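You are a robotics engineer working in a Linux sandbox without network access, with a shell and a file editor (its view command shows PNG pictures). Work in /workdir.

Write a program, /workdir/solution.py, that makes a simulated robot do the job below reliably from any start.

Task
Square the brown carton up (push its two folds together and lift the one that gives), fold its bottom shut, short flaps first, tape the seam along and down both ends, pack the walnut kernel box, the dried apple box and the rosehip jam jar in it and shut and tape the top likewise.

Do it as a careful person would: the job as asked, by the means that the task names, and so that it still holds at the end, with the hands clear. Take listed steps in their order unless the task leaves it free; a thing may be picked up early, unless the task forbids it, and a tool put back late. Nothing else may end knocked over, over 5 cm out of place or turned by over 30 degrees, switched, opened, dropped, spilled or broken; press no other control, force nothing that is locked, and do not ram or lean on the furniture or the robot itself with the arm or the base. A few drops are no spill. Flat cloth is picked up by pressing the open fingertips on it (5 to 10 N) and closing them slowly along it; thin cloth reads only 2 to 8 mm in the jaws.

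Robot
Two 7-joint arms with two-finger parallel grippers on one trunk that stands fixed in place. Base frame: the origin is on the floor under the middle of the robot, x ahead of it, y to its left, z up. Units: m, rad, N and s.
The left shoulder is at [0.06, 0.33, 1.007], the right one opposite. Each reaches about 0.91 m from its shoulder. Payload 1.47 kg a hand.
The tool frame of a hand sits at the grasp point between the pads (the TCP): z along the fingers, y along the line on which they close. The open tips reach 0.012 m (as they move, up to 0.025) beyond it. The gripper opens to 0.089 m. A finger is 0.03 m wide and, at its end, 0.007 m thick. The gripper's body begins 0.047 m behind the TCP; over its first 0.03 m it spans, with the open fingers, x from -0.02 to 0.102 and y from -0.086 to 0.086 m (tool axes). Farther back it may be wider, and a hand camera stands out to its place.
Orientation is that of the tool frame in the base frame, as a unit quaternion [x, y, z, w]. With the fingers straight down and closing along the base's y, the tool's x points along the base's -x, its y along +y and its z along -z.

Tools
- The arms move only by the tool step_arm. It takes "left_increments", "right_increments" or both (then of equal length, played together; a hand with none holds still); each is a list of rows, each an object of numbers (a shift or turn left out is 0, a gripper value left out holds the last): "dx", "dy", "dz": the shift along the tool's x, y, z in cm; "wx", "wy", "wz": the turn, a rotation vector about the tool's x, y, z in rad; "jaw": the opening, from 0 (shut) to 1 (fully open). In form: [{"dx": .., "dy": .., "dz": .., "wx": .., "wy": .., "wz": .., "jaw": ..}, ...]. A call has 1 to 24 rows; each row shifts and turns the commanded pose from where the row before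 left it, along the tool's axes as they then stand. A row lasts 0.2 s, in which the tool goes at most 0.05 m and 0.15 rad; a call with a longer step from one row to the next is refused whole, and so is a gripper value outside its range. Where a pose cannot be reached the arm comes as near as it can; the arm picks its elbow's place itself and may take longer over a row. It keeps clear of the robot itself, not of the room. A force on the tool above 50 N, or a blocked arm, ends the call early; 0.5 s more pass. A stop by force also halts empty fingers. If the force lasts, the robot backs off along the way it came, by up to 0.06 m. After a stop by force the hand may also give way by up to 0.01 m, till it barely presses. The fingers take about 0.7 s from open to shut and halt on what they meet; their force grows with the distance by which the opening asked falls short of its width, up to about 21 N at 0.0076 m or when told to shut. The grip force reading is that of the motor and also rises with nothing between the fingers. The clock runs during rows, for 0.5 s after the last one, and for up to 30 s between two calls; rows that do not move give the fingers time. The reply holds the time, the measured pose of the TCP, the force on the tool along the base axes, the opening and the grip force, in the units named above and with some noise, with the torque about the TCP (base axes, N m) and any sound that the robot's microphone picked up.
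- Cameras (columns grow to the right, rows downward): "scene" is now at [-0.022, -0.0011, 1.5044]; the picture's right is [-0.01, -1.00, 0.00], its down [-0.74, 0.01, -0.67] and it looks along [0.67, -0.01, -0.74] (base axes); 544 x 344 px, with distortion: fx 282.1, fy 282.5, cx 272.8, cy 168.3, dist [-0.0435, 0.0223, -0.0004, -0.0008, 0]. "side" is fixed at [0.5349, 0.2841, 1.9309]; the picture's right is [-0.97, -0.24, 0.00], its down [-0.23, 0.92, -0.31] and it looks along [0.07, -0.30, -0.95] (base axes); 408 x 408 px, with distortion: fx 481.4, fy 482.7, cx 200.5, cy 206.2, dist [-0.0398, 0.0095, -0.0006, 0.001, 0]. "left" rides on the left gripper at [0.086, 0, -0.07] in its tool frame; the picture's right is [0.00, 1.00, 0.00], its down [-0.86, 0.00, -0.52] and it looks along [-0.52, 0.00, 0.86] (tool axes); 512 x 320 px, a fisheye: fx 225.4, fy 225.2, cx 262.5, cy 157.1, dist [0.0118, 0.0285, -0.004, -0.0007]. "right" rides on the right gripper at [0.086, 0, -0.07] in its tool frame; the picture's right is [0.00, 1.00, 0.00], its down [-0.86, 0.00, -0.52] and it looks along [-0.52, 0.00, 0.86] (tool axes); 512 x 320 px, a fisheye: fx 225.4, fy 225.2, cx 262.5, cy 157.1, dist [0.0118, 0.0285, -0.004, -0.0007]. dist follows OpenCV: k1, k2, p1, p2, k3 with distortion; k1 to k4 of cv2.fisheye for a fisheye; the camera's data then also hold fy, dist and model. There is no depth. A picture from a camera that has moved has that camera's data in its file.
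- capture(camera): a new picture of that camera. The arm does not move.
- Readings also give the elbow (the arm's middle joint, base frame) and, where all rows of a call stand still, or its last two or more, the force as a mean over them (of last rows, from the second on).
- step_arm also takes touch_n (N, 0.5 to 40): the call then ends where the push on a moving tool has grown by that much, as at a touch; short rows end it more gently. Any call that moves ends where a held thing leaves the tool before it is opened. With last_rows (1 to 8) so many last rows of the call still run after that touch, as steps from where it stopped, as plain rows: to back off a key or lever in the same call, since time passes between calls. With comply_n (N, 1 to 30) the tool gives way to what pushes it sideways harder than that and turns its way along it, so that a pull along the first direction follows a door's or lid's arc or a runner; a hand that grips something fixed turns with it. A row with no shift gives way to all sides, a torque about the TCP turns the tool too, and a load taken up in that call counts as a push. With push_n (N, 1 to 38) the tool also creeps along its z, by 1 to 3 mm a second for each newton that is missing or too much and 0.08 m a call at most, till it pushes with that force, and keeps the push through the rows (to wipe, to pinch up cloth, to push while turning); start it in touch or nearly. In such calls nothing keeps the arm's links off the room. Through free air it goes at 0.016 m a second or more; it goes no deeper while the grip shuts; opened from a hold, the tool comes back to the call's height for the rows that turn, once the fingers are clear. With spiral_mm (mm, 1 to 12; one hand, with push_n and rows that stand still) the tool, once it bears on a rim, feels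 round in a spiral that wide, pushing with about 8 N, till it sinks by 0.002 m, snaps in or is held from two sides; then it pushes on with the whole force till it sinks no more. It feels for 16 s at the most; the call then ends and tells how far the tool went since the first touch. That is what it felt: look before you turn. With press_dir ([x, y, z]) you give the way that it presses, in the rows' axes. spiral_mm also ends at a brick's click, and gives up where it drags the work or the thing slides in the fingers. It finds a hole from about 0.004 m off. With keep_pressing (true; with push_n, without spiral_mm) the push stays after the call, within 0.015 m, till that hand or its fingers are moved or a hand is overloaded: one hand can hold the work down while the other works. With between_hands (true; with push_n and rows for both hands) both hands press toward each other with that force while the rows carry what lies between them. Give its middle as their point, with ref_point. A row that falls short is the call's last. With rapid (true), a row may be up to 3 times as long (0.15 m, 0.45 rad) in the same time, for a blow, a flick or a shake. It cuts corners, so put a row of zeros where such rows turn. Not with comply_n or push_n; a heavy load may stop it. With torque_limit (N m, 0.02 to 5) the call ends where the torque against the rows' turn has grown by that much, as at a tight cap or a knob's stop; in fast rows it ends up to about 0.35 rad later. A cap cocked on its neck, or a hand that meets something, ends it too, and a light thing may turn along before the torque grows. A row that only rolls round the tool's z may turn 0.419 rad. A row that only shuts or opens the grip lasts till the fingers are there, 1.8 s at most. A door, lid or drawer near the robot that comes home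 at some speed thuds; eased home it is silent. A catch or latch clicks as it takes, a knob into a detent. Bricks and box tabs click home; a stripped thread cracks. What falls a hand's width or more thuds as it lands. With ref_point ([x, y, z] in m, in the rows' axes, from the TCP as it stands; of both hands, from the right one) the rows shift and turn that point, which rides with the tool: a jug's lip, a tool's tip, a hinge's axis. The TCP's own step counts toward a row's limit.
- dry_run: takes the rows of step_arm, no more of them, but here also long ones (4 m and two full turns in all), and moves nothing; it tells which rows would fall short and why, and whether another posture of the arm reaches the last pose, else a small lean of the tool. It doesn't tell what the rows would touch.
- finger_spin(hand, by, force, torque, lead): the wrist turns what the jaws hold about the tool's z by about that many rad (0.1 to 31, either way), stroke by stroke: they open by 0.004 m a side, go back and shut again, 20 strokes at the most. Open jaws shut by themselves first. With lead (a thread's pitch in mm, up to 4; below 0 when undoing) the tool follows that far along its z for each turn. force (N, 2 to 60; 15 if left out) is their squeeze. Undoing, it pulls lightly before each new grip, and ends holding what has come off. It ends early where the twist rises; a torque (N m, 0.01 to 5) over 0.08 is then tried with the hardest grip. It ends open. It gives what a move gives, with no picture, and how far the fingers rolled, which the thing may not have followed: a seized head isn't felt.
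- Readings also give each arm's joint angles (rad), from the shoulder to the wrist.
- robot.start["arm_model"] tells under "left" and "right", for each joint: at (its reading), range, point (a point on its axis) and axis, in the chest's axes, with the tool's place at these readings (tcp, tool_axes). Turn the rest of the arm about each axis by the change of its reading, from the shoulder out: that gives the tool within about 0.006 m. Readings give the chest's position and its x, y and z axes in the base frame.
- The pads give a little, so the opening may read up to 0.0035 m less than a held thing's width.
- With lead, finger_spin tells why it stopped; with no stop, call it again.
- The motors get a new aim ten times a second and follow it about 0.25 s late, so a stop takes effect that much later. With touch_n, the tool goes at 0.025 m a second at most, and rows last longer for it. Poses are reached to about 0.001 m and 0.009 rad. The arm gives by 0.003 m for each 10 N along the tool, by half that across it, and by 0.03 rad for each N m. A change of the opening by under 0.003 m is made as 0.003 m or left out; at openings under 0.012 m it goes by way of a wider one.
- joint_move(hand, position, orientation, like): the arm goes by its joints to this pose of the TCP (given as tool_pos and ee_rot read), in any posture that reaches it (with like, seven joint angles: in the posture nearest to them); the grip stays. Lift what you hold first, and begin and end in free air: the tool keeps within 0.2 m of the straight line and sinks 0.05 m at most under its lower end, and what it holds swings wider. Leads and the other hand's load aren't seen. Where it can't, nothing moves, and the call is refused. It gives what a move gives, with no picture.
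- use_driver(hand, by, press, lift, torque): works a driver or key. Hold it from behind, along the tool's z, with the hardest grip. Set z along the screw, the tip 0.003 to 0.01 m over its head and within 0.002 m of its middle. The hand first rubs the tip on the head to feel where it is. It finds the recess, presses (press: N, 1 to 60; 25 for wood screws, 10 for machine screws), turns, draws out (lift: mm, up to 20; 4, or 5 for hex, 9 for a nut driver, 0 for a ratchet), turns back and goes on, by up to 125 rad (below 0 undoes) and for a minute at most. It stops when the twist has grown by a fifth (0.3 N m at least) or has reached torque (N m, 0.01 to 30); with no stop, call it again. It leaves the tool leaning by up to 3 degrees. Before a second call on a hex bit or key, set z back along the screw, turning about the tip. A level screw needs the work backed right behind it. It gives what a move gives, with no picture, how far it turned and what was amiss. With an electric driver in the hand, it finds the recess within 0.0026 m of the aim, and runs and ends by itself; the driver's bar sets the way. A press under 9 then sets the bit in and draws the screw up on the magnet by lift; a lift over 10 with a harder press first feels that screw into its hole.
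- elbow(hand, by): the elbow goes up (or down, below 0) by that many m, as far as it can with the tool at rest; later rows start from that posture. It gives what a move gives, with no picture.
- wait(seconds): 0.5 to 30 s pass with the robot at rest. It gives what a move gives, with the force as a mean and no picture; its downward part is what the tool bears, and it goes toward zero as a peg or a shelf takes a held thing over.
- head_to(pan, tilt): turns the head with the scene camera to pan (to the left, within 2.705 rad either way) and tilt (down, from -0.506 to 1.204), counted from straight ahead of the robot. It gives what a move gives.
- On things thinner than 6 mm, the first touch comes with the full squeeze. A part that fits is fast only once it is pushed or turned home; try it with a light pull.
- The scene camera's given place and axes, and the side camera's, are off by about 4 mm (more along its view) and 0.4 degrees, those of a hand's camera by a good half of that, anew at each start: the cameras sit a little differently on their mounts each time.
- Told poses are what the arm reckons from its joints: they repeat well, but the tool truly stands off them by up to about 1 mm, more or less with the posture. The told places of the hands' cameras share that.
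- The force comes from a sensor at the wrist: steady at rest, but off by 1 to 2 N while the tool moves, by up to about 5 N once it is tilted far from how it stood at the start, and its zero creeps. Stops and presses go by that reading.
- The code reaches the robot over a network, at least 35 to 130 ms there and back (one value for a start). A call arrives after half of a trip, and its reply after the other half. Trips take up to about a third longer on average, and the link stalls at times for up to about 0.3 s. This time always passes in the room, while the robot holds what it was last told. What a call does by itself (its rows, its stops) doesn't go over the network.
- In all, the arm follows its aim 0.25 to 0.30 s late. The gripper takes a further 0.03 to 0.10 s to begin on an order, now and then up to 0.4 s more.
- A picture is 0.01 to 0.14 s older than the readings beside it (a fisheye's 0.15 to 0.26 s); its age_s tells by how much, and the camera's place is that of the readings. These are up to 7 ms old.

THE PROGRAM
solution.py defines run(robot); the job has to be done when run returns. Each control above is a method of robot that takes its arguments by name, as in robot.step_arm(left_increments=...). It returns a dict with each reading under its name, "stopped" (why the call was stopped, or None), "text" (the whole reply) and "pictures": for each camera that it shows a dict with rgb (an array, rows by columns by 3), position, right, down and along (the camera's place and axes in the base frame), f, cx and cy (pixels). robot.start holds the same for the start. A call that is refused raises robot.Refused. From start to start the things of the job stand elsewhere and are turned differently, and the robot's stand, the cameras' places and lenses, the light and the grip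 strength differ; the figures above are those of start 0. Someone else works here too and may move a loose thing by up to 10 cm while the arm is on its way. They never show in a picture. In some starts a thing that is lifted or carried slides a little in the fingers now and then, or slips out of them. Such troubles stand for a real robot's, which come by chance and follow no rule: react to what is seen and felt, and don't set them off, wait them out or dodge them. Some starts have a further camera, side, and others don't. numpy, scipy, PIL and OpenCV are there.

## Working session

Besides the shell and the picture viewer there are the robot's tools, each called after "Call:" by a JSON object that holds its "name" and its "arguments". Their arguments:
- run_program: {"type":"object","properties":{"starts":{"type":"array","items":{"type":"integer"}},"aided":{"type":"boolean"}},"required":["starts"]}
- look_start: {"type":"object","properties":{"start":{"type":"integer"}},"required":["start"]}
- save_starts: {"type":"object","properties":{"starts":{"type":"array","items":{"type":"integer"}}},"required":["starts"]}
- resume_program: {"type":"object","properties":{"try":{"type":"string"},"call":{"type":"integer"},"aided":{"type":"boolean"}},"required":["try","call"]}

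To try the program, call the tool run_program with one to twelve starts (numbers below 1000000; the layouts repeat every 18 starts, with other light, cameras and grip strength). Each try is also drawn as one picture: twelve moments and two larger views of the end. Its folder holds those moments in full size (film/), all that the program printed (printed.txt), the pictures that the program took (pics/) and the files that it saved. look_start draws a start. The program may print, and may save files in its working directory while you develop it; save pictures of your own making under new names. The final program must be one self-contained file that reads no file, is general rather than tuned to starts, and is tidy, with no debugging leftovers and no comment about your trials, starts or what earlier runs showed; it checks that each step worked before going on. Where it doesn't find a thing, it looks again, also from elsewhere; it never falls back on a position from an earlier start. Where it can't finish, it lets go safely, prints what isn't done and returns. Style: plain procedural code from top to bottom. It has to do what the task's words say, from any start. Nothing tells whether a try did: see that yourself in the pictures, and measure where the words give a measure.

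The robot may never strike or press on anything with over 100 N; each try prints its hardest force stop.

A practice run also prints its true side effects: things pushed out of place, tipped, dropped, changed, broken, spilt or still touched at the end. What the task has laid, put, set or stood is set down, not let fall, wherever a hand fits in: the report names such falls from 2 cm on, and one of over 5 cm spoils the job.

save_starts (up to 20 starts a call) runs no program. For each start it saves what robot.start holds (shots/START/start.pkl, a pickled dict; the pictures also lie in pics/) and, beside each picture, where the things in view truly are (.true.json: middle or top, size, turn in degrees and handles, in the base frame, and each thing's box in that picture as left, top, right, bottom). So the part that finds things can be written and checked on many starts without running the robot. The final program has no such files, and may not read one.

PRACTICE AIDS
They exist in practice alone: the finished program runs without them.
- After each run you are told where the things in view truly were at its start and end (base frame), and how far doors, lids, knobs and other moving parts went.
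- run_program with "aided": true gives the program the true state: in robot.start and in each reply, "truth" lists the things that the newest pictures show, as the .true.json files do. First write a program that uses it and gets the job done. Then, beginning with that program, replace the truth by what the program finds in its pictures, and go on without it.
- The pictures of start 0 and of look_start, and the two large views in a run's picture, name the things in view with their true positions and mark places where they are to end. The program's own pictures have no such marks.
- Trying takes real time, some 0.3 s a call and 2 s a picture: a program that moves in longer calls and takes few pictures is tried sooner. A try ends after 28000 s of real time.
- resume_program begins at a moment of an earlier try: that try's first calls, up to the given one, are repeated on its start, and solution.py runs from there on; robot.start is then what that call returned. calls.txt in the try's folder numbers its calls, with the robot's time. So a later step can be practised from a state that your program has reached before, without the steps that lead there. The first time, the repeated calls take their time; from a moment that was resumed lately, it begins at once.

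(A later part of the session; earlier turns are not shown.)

```bash
cd /workdir; cat lib1.py; cat lib2.py; cat tmp/e1.py; tail -3 runs/030_start0/calls.txt
```

```text
import numpy as np, cv2, pickle
from scipy.spatial.transform import Rotation as Rot
np.set_printoptions(precision=4,suppress=True,linewidth=160)
S={'cmd':{}}
def unit(v):
    v=np.asarray(v,float); return v/np.linalg.norm(v)
def V(*a): return np.array(a,float)
def rot(axis,a): return cv2.Rodrigues(np.asarray(axis,float)*a)[0]
def rotvec(R): return Rot.from_matrix(R).as_rotvec()
def frame(z,y):
    z=unit(z); y=np.asarray(y,float); y=unit(y-z*(y@z)); return np.column_stack([np.cross(y,z),y,z])
def setup(start):
    S['r']=start
    if 'arm_model' in start: S['model']=start['arm_model']
    else: S['model']=pickle.load(open('/workdir/shots/0/start.pkl','rb'))['arm_model']
    S['arm']={}
    for h,m in S['model'].items():
        S['arm'][h]=dict(at=np.array(m['at']),lim=np.array(m['range']),pt=np.array(m['point'])+V(0,0,1.007),ax=np.array([unit(a) for a in m['axis']]),tcp=np.array(m['tcp'])+V(0,0,1.007),R=Rot.from_matrix(np.array(m['tool_axes']).T).as_matrix())
def fk(h,q):
    m=S['arm'][h]; R=np.eye(3); t=np.zeros(3); P=np.zeros((7,3)); A=np.zeros((7,3))
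    for i in range(7):
        P[i]=R@m['pt'][i]+t; A[i]=R@m['ax'][i]
        Ri=rot(A[i],q[i]-m['at'][i]); R=Ri@R; t=Ri@(t-P[i])+P[i]
    return R@m['tcp']+t,R@m['R'],P,A
def ik(h,p,R,q,it=60,pull=0.0):
    lim=S['arm'][h]['lim']; q=np.array(q,float)
    for k in range(it):
        p0,R0,P,A=fk(h,q)
        e=np.r_[p-p0,0.3*rotvec(R@R0.T)]
        J=np.vstack([np.cross(A,p0-P).T,0.3*A.T])
        n=np.linalg.norm(e)
        if n<1e-4 and (not pull or k>it-10): break
        Ji=J.T@np.linalg.inv(J@J.T+(1e-5+0.02*n)*np.eye(6))
        d=Ji@e
        if pull and k<it-12:
            g=np.zeros(7); g[:3]=np.cross(A[:3],P[3]-P[:3])@V(0,0.5 if h=='left' else -0.5,1)
            u=(q-lim.mean(1))/(lim[:,1]-lim[:,0])*2; g-=0.3*u**5
            d+=pull*(g-Ji@(J@g))
        d*=min(1,0.4/np.abs(d).max()); q=np.clip(q+d,lim[:,0]+0.02,lim[:,1]-0.02)
    p0,R0,P,A=fk(h,q)
    return q,np.linalg.norm(np.r_[p-p0,0.3*rotvec(R@R0.T)]),P[3]
def postures(h,p,R,n=14):
    rng=np.random.default_rng(0); lim=S['arm'][h]['lim']; out=[]
    for i in range(n):
        q0=rng.uniform(lim[:,0],lim[:,1])*0.8
        if i%2==0:q0[:4]=[0,0.5,0,1.5]
        q,e,el=ik(h,p,R,q0,pull=1.0)
        if e<1e-3 and not any(np.abs(q-o[0]).max()<0.3 for o in out): out.append((q,el))
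    return out
def pose(h):
    r=S['r']; return np.array(r[h+'_tool_pos']),Rot.from_quat(r[h+'_ee_rot']).as_matrix()
def rep(h,tag=''):
    r=S['r']; print(tag,h,'t',r['time_s'],'p',pose(h)[0],'F',r[h+'_wrist_force'],'T',r[h+'_wrist_torque'],'w',r[h+'_width'],'q',np.round(r[h+'_joint angles'],2).tolist(),'el',np.round(r[h+'_elbow'],2).tolist(),*[l[:110] for l in r['text'].split('\n') if l.split(':')[0] not in KNOWN and not l.startswith(('left_','right_')) and 'allow a turn' not in l])
KNOWN=('time_s','chest position','chest axes','head pan, tilt')
def jm(h,p,R,like=None):
    p=np.array(p,float)
    if like is None:
        ps=postures(h,p,R); qn=np.array(S['r'][h+'_joint angles']); lim=S['arm'][h]['lim']
        if ps: like=min(ps,key=lambda o:0.15*np.linalg.norm(o[0]-qn)-4*o[1][2]+np.abs((o[0]-lim.mean(1))/(lim[:,1]-lim[:,0])*2).max()**4)[0]
    k={} if like is None else {'like':[float(x) for x in like]}
    r=S['robot'].joint_move(hand=h,position=[float(x) for x in p],orientation=[float(x) for x in Rot.from_matrix(R).as_quat()],**k); S['r']=r; rep(h,'jm'); return r
def rows(p0,R0,p1,R1,v=0.04,w=0.14,jaw=None,n=None):
    rv=Rot.from_matrix(R0.T@R1).as_rotvec()
    n=n or max(1,int(np.ceil(max(np.linalg.norm(p1-p0)/v,np.linalg.norm(rv)/w))))
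    out=[];R=R0
    for i in range(n):
        d=R.T@(p1-p0)/n*100
        o=dict(zip(['dx','dy','dz','wx','wy','wz'],[float(x) for x in list(d)+list(rv/n)]))
        if jaw is not None:o['jaw']=jaw
        out.append(o); R=R@Rot.from_rotvec(rv/n).as_matrix()
    return out
def mv(h,p,R=None,v=0.04,jaw=None,w=0.14,**k):
    p0,R0=pose(h)
    if R is None:R=R0
    rs=rows(p0,R0,np.array(p,float),R,v,w,jaw=jaw)
    for i in range(0,len(rs),24):
        r=S['robot'].step_arm(**{h+'_increments':rs[i:i+24]},**k); S['r']=r
        if r['stopped']: break
    e=pose(h)[0]-p
    rep(h,'mv'+(' ERR %s'%e if np.linalg.norm(e)>0.003 else ''))
    return r
def jaw(h,v,n=4):
    r=S['robot'].step_arm(**{h+'_increments':[{'jaw':v}]+[{}]*n}); S['r']=r; print('jaw',r[h+'_width'],r[h+'_grip_force']); return r
def cap(c,name=None):
    r=S['robot'].capture(camera=c); S['tr']=r.get('truth',[]); return r['pictures'][c]
def camlook(campos,target,up=(0,0,1)):
    a=unit(np.array(target,float)-campos); up=np.array(up,float)
    d=-unit(up-a*(a@up)); r=np.cross(d,a)
    C=np.column_stack([r,d,a]); Ct=np.column_stack([[0,1,0],unit([-0.855,0,-0.5185]),unit([-0.5185,0,0.855])])
    R=C@Ct.T
    return np.array(campos)-R@np.array([0.086,0,-0.07]),R
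def truth(key,r=None):
    for t in (r or S['r']).get('truth',[]):
        if key in t['name']: print('  T',{k:v for k,v in t.items() if k in('name','centre','yaw','tilt','now','top','pivot','axis')})
def cst(c='side',tag=''):
    cap(c); o=[]
    for t in S['tr']:
        n=t['name']
        if n=='brown carton': o.insert(0,'root %s yaw %s tilt %s |'%(t['centre'],t['yaw'],t['tilt']))
        elif 'now' in t: w=n.split()[2:]; o.append('%s=%.0f'%(''.join(x[0] for x in w if x!='flap'),t['now'])+('' if x_ok(t) else ''))
    print('  C',tag,*o)
def x_ok(t): return True
def tipz(width):
    return float(np.interp(width,[0,0.02,0.04,0.06,0.075,0.0887],[0.025,0.0245,0.023,0.02,0.0165,0.012]))
def mv2(pl,Rl,pr,Rr,v=0.04,**k):
    a=pose('left');b=pose('right')
    Rl=a[1] if Rl is None else Rl; Rr=b[1] if Rr is None else Rr
    n=max(len(rows(*a,pl,Rl,v)),len(rows(*b,pr,Rr,v)))
    S['r']=S['robot'].step_arm(left_increments=rows(*a,pl,Rl,n=n),right_increments=rows(*b,pr,Rr,n=n),**k); rep('left');rep('right')
def rel(h,d,n=1,rest=0,**k):
    R=pose(h)[1]; d=R.T@np.array(d,float)/n*100
    S['r']=S['robot'].step_arm(**{h+'_increments':[dict(dx=d[0],dy=d[1],dz=d[2])]*n+[{}]*rest},**k)
def brief(tag=''):
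    r=S['r']; print(tag,'t',r['time_s'],*['%s %s F%s'%(h[0],pose(h)[0],r[h+'_wrist_force']) for h in('left','right')],(r['stopped'] or '')[:60])
X,Y,Z=np.eye(3)
CMD={}
def sync(h=None):
    for k in ([h] if h else ['left','right']): CMD[k]=pose(k)
def slerp(a,b,s):
    return a[0]+(b[0]-a[0])*s, a[1]@Rot.from_rotvec(rotvec(a[1].T@b[1])*s).as_matrix()
def go(left=None,right=None,v=0.04,w=0.13,jl=None,jr=None,rest=0,quiet=False,**k):
    "left/right: list of (p,R) way points"
    paths={h:(p if isinstance(p,list) else [p]) for h,p in (('left',left),('right',right)) if p is not None}
    n=max(len(p) for p in paths.values()); last={h:CMD[h] for h in paths}; seq={h:[] for h in paths}
    for i in range(n):
        nxt={}
        for h,p in paths.items():
            t=p[min(i,len(p)-1)]; nxt[h]=(np.array(t[0],float),last[h][1] if t[1] is None else t[1])
        m=max(1,int(np.ceil(max(max(np.linalg.norm(nxt[h][0]-last[h][0])/v,np.linalg.norm(rotvec(last[h][1].T@nxt[h][1]))/w) for h in paths))))
        for h in paths: seq[h]+=[slerp(last[h],nxt[h],(j+1)/m) for j in range(m)]
        last=nxt
    for h in paths: seq[h]+=[last[h]]*rest
    N=len(next(iter(seq.values())))
    for i in range(0,N,24):
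        a={}; before=dict(CMD)
        for h in paths:
            rs=[]; c=CMD[h]
            for t in seq[h][i:i+24]:
                d=c[1].T@(t[0]-c[0])*100; rv=rotvec(c[1].T@t[1])
                o=dict(zip(['dx','dy','dz','wx','wy','wz'],[round(float(x),6) for x in list(d)+list(rv)])); c=t
                j=jl if h=='left' else jr
                if j is not None:o['jaw']=j
                rs.append(o)
            a[h+'_increments']=rs; CMD[h]=c
        r=S['r']=S['robot'].step_arm(**a,**k)
        if r['stopped'] or 'push_n' in k or 'out of reach' in r['text']:
            for h in paths: sync(h)
            if r['stopped']: break
    if not quiet: show(list(paths))
    return r
def show(hs=('left','right'),tag='',q=False):
    r=S['r']
    print(tag,'t%.0f'%r['time_s'],*['%s %s d%s F%s'%(h[0],np.round(pose(h)[0],3).tolist(),np.round((pose(h)[0]-CMD[h][0])*1000).astype(int).tolist(),r[h+'_wrist_force'])+(' q%s'%np.round(r[h+'_joint angles'],1).tolist() if q else '') for h in hs],*[l[:100] for l in r['text'].split('\n') if l.split(':')[0] not in KNOWN and not l.startswith(('left_','right_')) and 'allow a turn' not in l])
def JM(h,t,like=None):
    jm(h,t[0],t[1],like); CMD[h]=(np.array(t[0],float),t[1])
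def at(p,R,c): return (np.array(p,float)-R@np.array(c,float),R)
def off(h,d): return (CMD[h][0]+np.array(d,float),CMD[h][1])
def begin(robot):
    S['robot']=robot; setup(robot.start); sync()
def tr(name):
    for t in S['tr']:
        if t['name']==name: return t
def ang(tag='',cam='side'):
    cap(cam); t=[x for x in S['tr'] if x['name'] in('brown carton left wall','brown carton right wall')]
    t=t[0]['now'] if t else 180-(tr('brown carton back wall') or {'now':999})['now']
    fl=' '.join('%s=%.0f'%(''.join(w[0] for w in x['name'].split()[2:4]),x['now']) for x in S['tr'] if 'flap' in x['name'] and abs(x['now'])>0.9)
    r=S['r']; c=tr('brown carton') or {}; print(tag,'th %.1f'%t,c.get('centre'),c.get('yaw'),c.get('tilt'),fl,'Fl',r['left_wrist_force'],'Fr',r['right_wrist_force']); return t
ROLLER=V(-0.195,-0.034,0)
def gunR(elev,head=0.0):
    "elev 90 = gun vertical; less: handle leans ahead (+y for head 0)"
    e=np.radians(elev); z=V(np.cos(head),np.sin(head),0); t=np.cross(Z,z)
    x=t*np.cos(e)+Z*np.sin(e)
    return np.column_stack([x,np.cross(z,x),z])
def gun(p,elev,head=0.0): return at(p,gunR(elev,head),ROLLER)
def FT(h='right'):
    r=S['r']; return 'F%s T%s w%.4f'%(r[h+'_wrist_force'],r[h+'_wrist_torque'],r[h+'_width'])
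def others():
    return [ {k:v for k,v in t.items() if k!='box'} for t in S['tr'] if 'tape' in t['name']]
def part(n): return tr('brown carton '+n)
def allt():
    T={}
    for c in ('side','scene','left','right'):
        cap(c)
        for t in S['tr']: T[t['name']]=t
        if all('brown carton '+w in T for w in ('left wall','right wall','back wall','left bottom flap','right bottom flap','front bottom flap','back bottom flap')) and 'brown carton' in T: break
    S['tr']=list(T.values())
def dump(keys=('wall','bottom flap')):
    for t in S['tr']:
        if 'centre' in t and (t['name']=='brown carton' or any(k in t['name'] for k in keys)): print(t['name'][13:],t['centre'],t.get('pivot'),t.get('axis'),t.get('now'))

def dense(path,v=0.04,w=0.2):
    out=[path[0]]
    for b in path[1:]:
        a=out[-1]; m=max(1,int(np.ceil(max(np.linalg.norm(b[0]-a[0])/v,np.linalg.norm(rotvec(a[1].T@b[1]))/w))))
        out+=[slerp(a,b,(j+1)/m) for j in range(m)]
    return out
def rate(h,q,path):
    "worst margin along the path when tracked from q"
    lim=S['arm'][h]['lim']; worst=9; qs=[]; why=''
    for t in path:
        q1,e,el=ik(h,t[0],t[1],q,it=12)
        p0,R0,P,A=fk(h,q1); J=np.vstack([np.cross(A,p0-P).T,0.3*A.T]); sv=np.linalg.svd(J,compute_uv=False)[-1]
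        m={'lim':min((q1-lim[:,0]).min(),(lim[:,1]-q1).min()),'sing':sv*8,'elbow':(el[2]-0.93)*3,'in':(el[1]*(1 if h=='left' else -1)-0.08)*4,'err':1-e*500}
        k=min(m,key=m.get)
        if m[k]<worst: worst=m[k]; why=k
        q=q1; qs.append(q)
        if e>0.01: break
    return worst,why,qs
def seeds(h,t,n=24):
    rng=np.random.default_rng(0); lim=S['arm'][h]['lim']; out=[]
    for i in range(n):
        q0=np.array([rng.uniform(-1.2,1.2),rng.uniform(0.1,1),rng.uniform(-1.2,1.2),1.6,rng.uniform(-2.8,2.8),rng.uniform(-1,2),rng.uniform(-2.8,2.8)])
        q,e,el=ik(h,t[0],t[1],q0,it=40)
        if e<1e-3 and not any(np.abs(q-o).max()<0.25 for o in out): out.append(q)
    return out
def plan(h,path,verbose=True,n=24):
    d=dense(path); res=sorted(((*rate(h,q,d),q) for q in seeds(h,d[0],n)),key=lambda r:-r[0])
    if not res:
        print('plan: no posture'); return -9,None
    r=res[0]
    if verbose: print('plan',h,'%.2f'%r[0],r[1],np.round(r[3],1).tolist(),'->',np.round(r[2][-1],1).tolist())
    return r[0],r[3]
def stage(h,path):
    m,q=plan(h,path); 
    r=S['r']=S['robot'].joint_move(hand=h,position=[float(x) for x in path[0][0]],orientation=[float(x) for x in Rot.from_matrix(path[0][1]).as_quat()],like=[float(x) for x in q]); CMD[h]=path[0]
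    if np.abs(np.array(r[h+'_joint angles'])-q).max()>0.3 or 'leant' in r['text']: show([h],'STAGE',q=True)
def hdir(heading,down):
    h,d=np.radians([heading,down]); return V(np.cos(h)*np.cos(d),np.sin(h)*np.cos(d),-np.sin(d))
def cframe(end='bottom'):
    allt(); f=np.array(tr('brown carton')['centre']); b=np.array(part('back wall')['centre']); l=np.array(part('left wall')['centre']); r=np.array(part('right wall')['centre'])
    c=(f+b+l+r)/4; c[2]+=0.048; ey=l-r; ey[2]=0; ey=unit(ey); return c,np.cross(ey,Z),ey
def flat(z,s):
    "finger with its broad face up/down; s=+1 camera on the left of z, -1 on the right"
    x=unit(np.cross(Z,z))*s; return np.column_stack([x,np.cross(z,x),z])
def chk(h,path): 
    r=rate(h,np.array(S['r'][h+'_joint angles']),dense([CMD[h]]+path)); print('chk',h,'%.2f'%r[0],r[1]); return r[0]
TIP=V(0,0,0.025)
def run(robot):
    begin(robot); c,ex,ey=cframe(); hd=np.degrees(np.arctan2(ex[1],ex[0]))
    def arc(n,al,r=0.06,o=0.004):
        a=np.radians(al); return c-0.0715*n+r*(n*np.sin(a)+Z*np.cos(a))+o*(-n*np.cos(a)+Z*np.sin(a))
    def L(al,l=0.095):
        a=np.radians(al); x=ex*np.sin(a)+Z*np.cos(a); return arc(ex,al,0.056,0)+ey*l,np.column_stack([x,np.cross(-ey,x),-ey])
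    go(off('left',[0,0.2,0.1]),off('right',[0,-0.03,0.08]),quiet=True)
    RH=frame(-Z,-ey); p=c+0.03*ex
    pl=[L(0,0.2),L(0),L(30),L(62)]; pl=[(pl[0][0]+V(0,0.1,0.1),pl[0][1])]+pl
    if chk('left',pl)<0.2: stage('left',pl)
    pr=[(p+Z*0.12,RH),(p+Z*0.01,RH)]
    go(pl[1],pr[0],jl=0.35,jr=1,quiet=True); go(None,pr[1],v=0.02,quiet=True); go(L(0),v=0.02); go(L(0),jl=0,rest=5); ang(); last=0
    for al in (15,30,45,62):
        go([L(x) for x in np.linspace(last,al,4)[1:]],v=0.02,w=0.08,rest=4,quiet=True); ang(al); print(FT('left')); last=al
    RR=frame(hdir(hd+90,65),ex); F=lambda al:at(arc(-ex,al),RR,V(-0.015,0,0.025))
    pr=[off('right',[0,0,0.1]),(F(-28)[0]+Z*0.06,RR),F(-28)]; chk('right',pr+[F(90)])
    go(None,pr[0],quiet=True); ang('holder off'); go(None,pr[1:],jr=0); last=-25
    for al in (0,30,60,88):
        go(None,[F(x) for x in np.linspace(last,al,4)[1:]],v=0.02,rest=4,quiet=True); ang(al); last=al
    go(None,off('right',[0,0,-0.005]),rest=3,quiet=True); ang()
    go([L(x) for x in (50,40)],v=0.01,quiet=True); go(L(40),jl=0.25,rest=4,quiet=True); go(L(40,0.2),v=0.02); ang()
160 224.7 s step_arm
161 226.6 s step_arm
162 226.7 s capture
```

```bash
cd /workdir; cat kin.py; cat tmp/v.py; cat tmp/o.py; ls runs/030_start0 runs/030_start0/*/
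```

```text
import numpy as np, pickle, cv2
from scipy.spatial.transform import Rotation as Rot
from scipy.optimize import least_squares
np.set_printoptions(precision=4,suppress=True,linewidth=160)
def project(pic,P):
    P=np.atleast_2d(P)-pic['position']
    x,y,z=P@pic['right'],P@pic['down'],P@pic['along']
    k=pic['dist']
    if pic['model']=='fisheye':
        r=np.hypot(x,y)+1e-12; t=np.arctan2(r,z); t2=t*t
        s=t*(1+t2*(k[0]+t2*(k[1]+t2*(k[2]+t2*k[3]))))/r
        u,v=x*s,y*s
    else:
        a,b=x/z,y/z; r2=a*a+b*b; s=1+r2*(k[0]+r2*(k[1]+r2*k[4]))
        u=a*s+2*k[2]*a*b+k[3]*(r2+2*a*a); v=b*s+k[2]*(r2+2*b*b)+2*k[3]*a*b
    return np.column_stack([pic['cx']+pic['f']*u,pic['cy']+pic['fy']*v])
def rays(pic,uv):
    uv=np.atleast_2d(np.array(uv,float)); u=(uv[:,0]-pic['cx'])/pic['f']; v=(uv[:,1]-pic['cy'])/pic['fy']; k=pic['dist']
    if pic['model']=='fisheye':
        rd=np.hypot(u,v)+1e-12; t=rd.copy()
        for _ in range(12):
            t2=t*t; t=rd/(1+t2*(k[0]+t2*(k[1]+t2*(k[2]+t2*k[3]))))
        d=np.column_stack([u/rd*np.sin(t),v/rd*np.sin(t),np.cos(t)])
    else:
        K=np.eye(3); n=cv2.undistortPoints(np.column_stack([u,v])[:,None],K,np.array(k))[:,0]
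        d=np.column_stack([n,np.ones(len(n))]); d/=np.linalg.norm(d,axis=1)[:,None]
    return d@np.array([pic['right'],pic['down'],pic['along']])
def onz(pic,uv,z):
    d=rays(pic,uv); return pic['position']+d*((z-pic['position'][2])/d[:,2])[:,None]
def tri(obs):
    A=np.zeros((3,3));b=np.zeros(3)
    for pic,uv in obs:
        d=rays(pic,uv)[0]; M=np.eye(3)-np.outer(d,d); A+=M; b+=M@pic['position']
    p=np.linalg.solve(A,b); return p,[float(np.round(np.linalg.norm(project(pic,p)[0]-uv),1)) for pic,uv in obs]
def loadpic(path):
    import json
    path=path.replace('.png','')
    d=json.load(open(path+'.json'))
    d={k:(np.array(v) if isinstance(v,list) else v) for k,v in d.items()}
    d['rgb']=cv2.imread(path+'.png')[...,::-1].copy(); return d
def ortho(pic,o,ex,ey,xr,yr,res=0.0005,grid=0.02):
    xs=np.arange(xr[0],xr[1],res); ys=np.arange(yr[1],yr[0],-res)
    X,Y=np.meshgrid(xs,ys); P=np.array(o)+X[...,None]*np.array(ex)+Y[...,None]*np.array(ey)
    uv=project(pic,P.reshape(-1,3)).reshape(*X.shape,2).astype(np.float32)
    im=cv2.remap(pic['rgb'],uv[...,0],uv[...,1],cv2.INTER_CUBIC)[...,::-1].copy()
    if grid:
        for gx in np.arange(np.ceil(xr[0]/grid)*grid,xr[1],grid):
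            c=int(round((gx-xr[0])/res)); cv2.putText(im,'%.0f'%(gx*1000),(c-10,12),0,0.35,(0,255,255),1)
            for gy in np.arange(np.ceil(yr[0]/grid)*grid,yr[1],grid):
                r=int(round((yr[1]-gy)/res)); cv2.circle(im,(c,r),1,(0,255,0),-1)
                cv2.putText(im,'%.0f'%(gy*1000),(0,r+3),0,0.35,(0,255,255),1)
    return im
import sys,glob,cv2,numpy as np
# usage: v.py run  spec...   spec = cam[:index[:x0,y0,x1,y1]] ; height H
run=sorted(glob.glob('runs/%s_*'%sys.argv[1]))[0]; H=int(sys.argv[2]); cols=int(sys.argv[3]); ims=[]
for s in sys.argv[4:]:
    s=s.split(':'); fs=sorted(glob.glob(run+'/pics/*_%s.png'%s[0])) if s[0]!='film' else sorted(glob.glob(run+'/film/*.png'))
    idx=[-1] if len(s)<2 or s[1]=='' else (range(len(fs)) if s[1]=='all' else [int(i) for i in s[1].split(',')])
    for i in idx:
        f=fs[i]; im=cv2.imread(f)
        if len(s)>2: x0,y0,x1,y1=map(int,s[2].split(',')); im=im[y0:y1,x0:x1]
        k=H/im.shape[0]; im=cv2.resize(im,(int(im.shape[1]*k),H),interpolation=cv2.INTER_CUBIC if k>1 else cv2.INTER_AREA)
        cv2.putText(im,f.split('/')[-1][:-4],(3,14),0,0.45,(0,255,255),1); ims.append(im)
rows=[np.hstack(ims[i:i+cols]) for i in range(0,len(ims),cols)]; W=max(r.shape[1] for r in rows)
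cv2.imwrite('tmp/a.png',np.vstack([np.pad(r,((0,0),(0,W-r.shape[1]),(0,0))) for r in rows]))
exec(open('lib1.py').read()); exec(open('lib2.py').read())
setup(pickle.load(open('shots/0/start.pkl','rb')))
runs/030_start0:
calls.txt
film
film.png
pics
printed.txt
solution.py

runs/030_start0/film/:
00_181s.png
01_181s.png
02_193s.png
03_193s.png
04_204s.png
05_204s.png
06_215s.png
07_215s.png
08_227s.png
09_227s.png
10_227s.png
11_227s.png

runs/030_start0/pics/:
162_side.json
162_side.png
163_side.json
163_side.png
170_side.json
170_side.png
172_side.json
172_side.png
174_side.json
174_side.png
176_side.json
176_side.png
179_side.json
179_side.png
181_side.json
181_side.png
184_side.json
184_side.png
187_side.json
187_side.png
189_side.json
189_side.png
191_side.json
191_side.png
193_side.json
193_side.png
198_side.json
198_side.png
```

View /workdir/runs/030_start0/film.png

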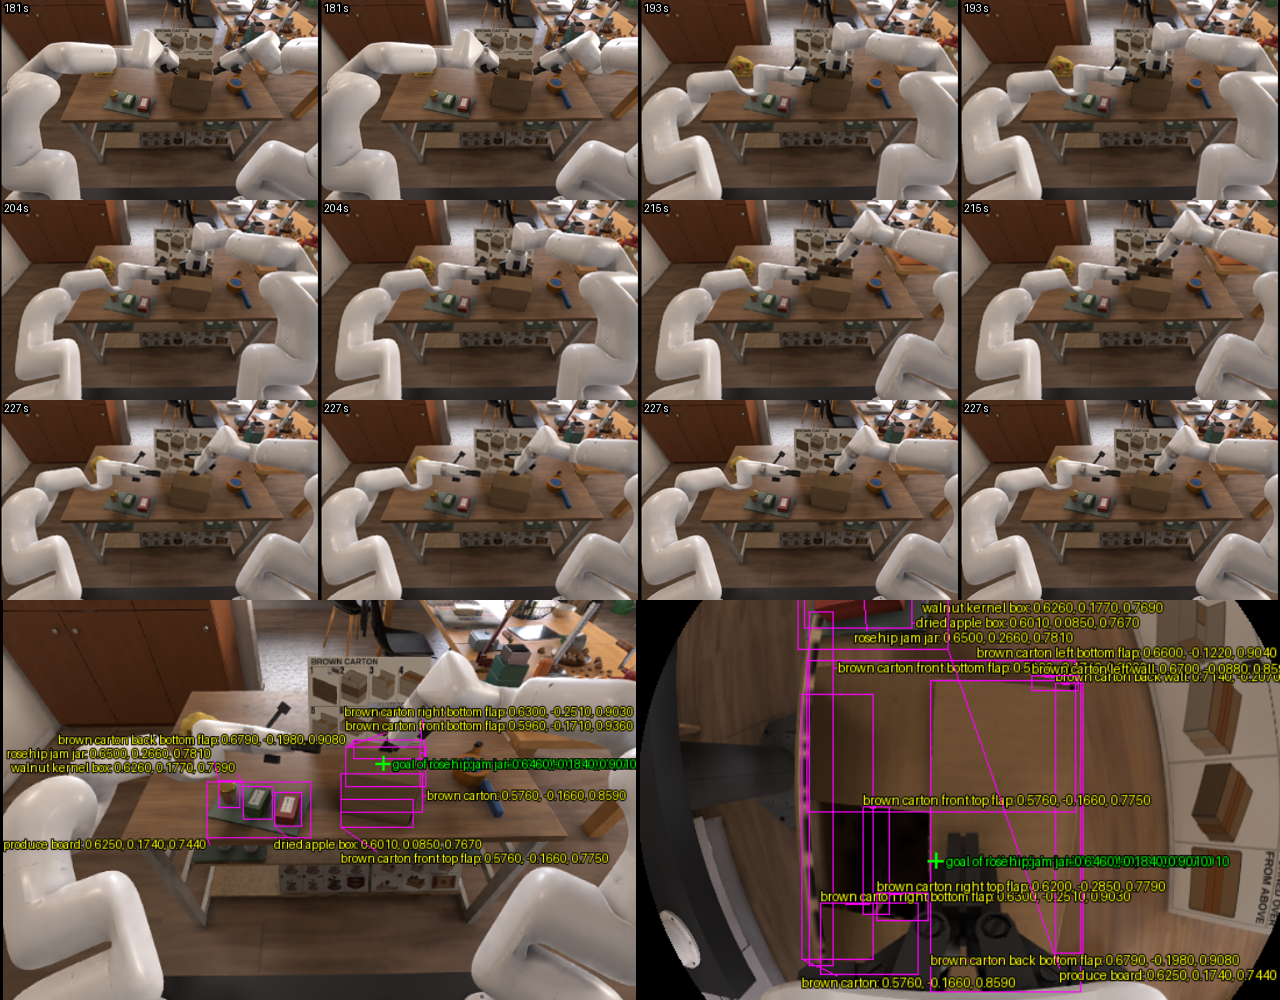

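View /workdir/start0/pics/000_scene.png

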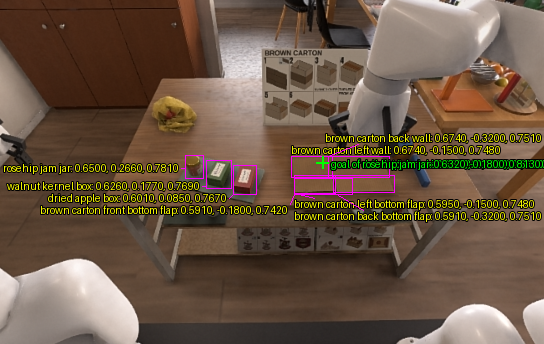

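```bash
cd /workdir; cat runs/016_start0/solution.py | sed -n '/^def run/,$p'; cat runs/030_start0/printed.txt | tail -30; cat shots/0/pics/000_side.true.json | head -c 3500
```

```text
def run(robot):
    begin(robot)
    D=frame([0,0,-1],[0,1,0])
    JM('right',camlook(V(0.80,-0.18,0.92),V(1.01,-0.18,0.873)),like=[0,0.5,0,1.7,0,0.3,0]); cap('right')
    go(None,off('right',[-0.15,-0.1,0.15]),quiet=True)
    JM('right',(V(0.665,-0.529,0.92),D),like=[-1.02,1.03,1.24,1.29,-0.96,1.45,-3.0])
    go(None,[(V(0.665,-0.529,0.9),D)],jr=0.6,quiet=True)
    go(None,[(V(0.665,-0.529,0.772),D)],quiet=True)
    jaw('right',0)
    go(None,[(V(0.665,-0.529,0.9),D),(V(0.6,-0.4,1.05),D)],v=0.03,quiet=True)
    ax=unit([1,0,-1])
    go(None,[(V(0.6,-0.35,1.08),rot(ax,a)@D) for a in np.linspace(0,np.pi,7)[1:]],quiet=True); show(['right'],q=True)
    go(None,gun([0.78,-0.03,0.80],90),quiet=True); show(['right'],q=True); print(FT())
    p,R=camlook(V(0.76,0.25,0.84),V(0.78,0.0,0.76),up=(0,0,-1))
    JM('left',(p,R)); cap('left'); 
    go(None,gun([0.78,-0.03,0.74],90),v=0.004,touch_n=3); print(FT()); cap('left')
    go(None,off('right',[0,0,-0.003]),v=0.003,rest=3,quiet=True); print(FT())
    for i in range(6):
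        go(None,off('right',[0,0.005 if i<2 else 0.02,0]),v=0.005,rest=3,quiet=True); print(pose('right')[0],FT()); cap('left')
    cap('scene'); cap('side'); print([t['name'] for t in S['tr']])
chk left 0.45 elbow
 t190 l [0.6, -0.08, 0.963] d[1, -1, 0] F[-0.4, 1.5, -0.7]
 t193 l [0.6, -0.08, 0.963] d[0, 0, 0] F[-1.4, 1.7, 0.0]
 th 87.3 [0.581, -0.169, 0.859] -102.0 90 bb=-11 rb=91 lb=91 lt=-1 Fl [-1.4, 1.7, 0.0] Fr [0.9, -0.2, 1.5]
15 th 87.3 [0.581, -0.169, 0.86] -102.0 90 bb=-11 rb=91 lb=91 fb=14 lt=-1 Fl [0.0, 1.0, 0.3] Fr [-0.2, 0.1, 2.0]
F[0.0, 1.0, 0.3] T[-0.11, -0.26, 0.07] w0.0035
30 th 87.4 [0.581, -0.169, 0.859] -102.0 90 bb=-11 rb=91 lb=91 fb=29 lt=-1 Fl [-0.4, 1.2, 0.3] Fr [0.3, -0.3, 1.1]
F[-0.4, 1.2, 0.3] T[-0.1, -0.24, 0.14] w0.0035
45 th 87.2 [0.58, -0.169, 0.86] -102.0 90 bb=-11 lb=91 rb=91 fb=44 lt=-1 Fl [0.0, 1.2, 0.9] Fr [-0.7, 0.3, 1.5]
F[0.0, 1.2, 0.9] T[-0.14, -0.24, 0.08] w0.0035
62 th 87.2 [0.58, -0.169, 0.859] -102.0 90 lb=91 bb=-11 rb=91 fb=61 lt=-1 Fl [0.5, 1.5, 0.8] Fr [-0.4, 0.2, 1.0]
F[0.5, 1.5, 0.8] T[-0.12, -0.2, 0.01] w0.0035
chk right 0.09 sing
holder off th 87.3 [0.58, -0.169, 0.86] -102.0 90 lb=89 bb=-11 fb=61 rb=86 lt=-1 Fl [0.3, 1.5, 0.5] Fr [0.0, -0.1, -0.1]
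 t211 r [0.752, -0.205, 0.986] d[0, 0, -1] F[-0.4, -1.1, -0.7]
0 th 87.4 [0.579, -0.169, 0.86] -102.0 90 lb=89 bb=6 fb=62 rb=86 lt=-1 Fl [-2.6, 2.0, -0.5] Fr [1.9, -1.6, -1.4]
30 th 88.0 [0.577, -0.168, 0.859] -103.0 88 lb=89 bb=27 fb=63 rb=87 lt=-1 Fl [-5.3, 1.9, -0.7] Fr [4.4, -1.9, -0.4]
60 th 88.3 [0.573, -0.166, 0.859] -105.0 90 bb=52 lb=88 fb=62 rb=88 lt=-1 Fl [-5.5, 2.7, -0.6] Fr [5.2, -1.8, 1.5]
88 th 87.8 [0.575, -0.166, 0.86] -105.0 90 bb=82 lb=89 fb=61 rb=89 lt=-1 Fl [-3.3, 2.0, -0.7] Fr [2.6, -1.6, 3.3]
 th 87.6 [0.575, -0.166, 0.86] -104.0 90 bb=87 lb=89 fb=61 rb=90 lt=-1 Fl [-2.7, 2.0, -0.7] Fr [2.2, -1.6, 3.4]
 t227 l [0.655, 0.016, 0.951] d[-1, 0, 1] F[-0.6, 1.2, -0.7]
 th 87.5 [0.576, -0.166, 0.859] -104.0 90 bb=88 fb=35 lb=90 rb=90 bt=1 lt=-1 Fl [-0.6, 1.2, -0.7] Fr [-0.9, -2.2, 3.2]
{"time_s": 0.0, "things": [{"name": "brown carton", "centre": [0.674, -0.18, 0.742], "size": [0.2, 0.096, 0.004], "yaw": -90.0, "tilt": 0, "foot_top_z": [0.74, 0.743], "box": [164, 202, 201, 213]}, {"name": "walnut kernel box", "centre": [0.626, 0.177, 0.769], "size": [0.085, 0.052, 0.04], "yaw": -15.0, "tilt": 0, "foot_top_z": [0.749, 0.789], "box": [154, 290, 196, 329]}, {"name": "brown carton inside", "top": [0.632, -0.18, 0.813], "size": [0.188, 0.128], "yaw": -90.0}, {"name": "dried apple box", "centre": [0.601, 0.085, 0.767], "size": [0.095, 0.055, 0.036], "yaw": -10.0, "tilt": 0, "foot_top_z": [0.749, 0.785], "box": [172, 256, 218, 293]}, {"name": "rosehip jam jar", "centre": [0.65, 0.266, 0.781], "size": [0.052, 0.052, 0.064], "yaw": -5.0, "tilt": 0, "foot_top_z": [0.749, 0.813], "box": [143, 333, 167, 356]}, {"name": "brown carton left bottom flap", "centre": [0.595, -0.15, 0.748], "handles": [[0.567, -0.172, 0.749]], "moves": "turns", "axis": [0.0, -1.0, 0.03], "pivot":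 [0.63, -0.15, 0.748], "now": 0.0, "shut_open": [90.0, 0.0], "box": [200, 163, 238, 216]}, {"name": "brown carton front bottom flap", "centre": [0.591, -0.18, 0.742], "handles": [[0.563, -0.148, 0.742]], "moves": "turns", "axis": [0.0, 1.0, 0.0], "pivot": [0.626, -0.18, 0.742], "now": 0.0, "shut_open": [90.0, 0.0], "box": [202, 158, 242, 217]}, {"name": "brown carton back bottom flap", "centre": [0.591, -0.32, 0.751], "handles": [[0.563, -0.352, 0.751]], "moves": "turns", "axis": [0.0, -1.0, 0.0], "pivot": [0.626, -0.32, 0.751], "now": 0.0, "shut_open": [90.0, 0.0], "box": [214, 98, 254, 167]}, {"name": "brown carton left wall", "centre": [0.674, -0.15, 0.748], "moves": "turns", "axis": [-1.0, 0.0, 0.0], "pivot": [0.674, -0.22, 0.749], "now": 2.0, "shut_open": [90.0, 0.0], "box": [165, 154, 212, 212]}, {"name": "brown carton back wall", "centre": [0.674, -0.32, 0.751], "moves": "turns", "axis": [-1.0, 0.0, 0.0], "pivot": [0.674, -0.42, 0.749], "now": 178.0, "shut_open": [90.0, 0.0], "box": [177, 90, 229, 163]}]}
```

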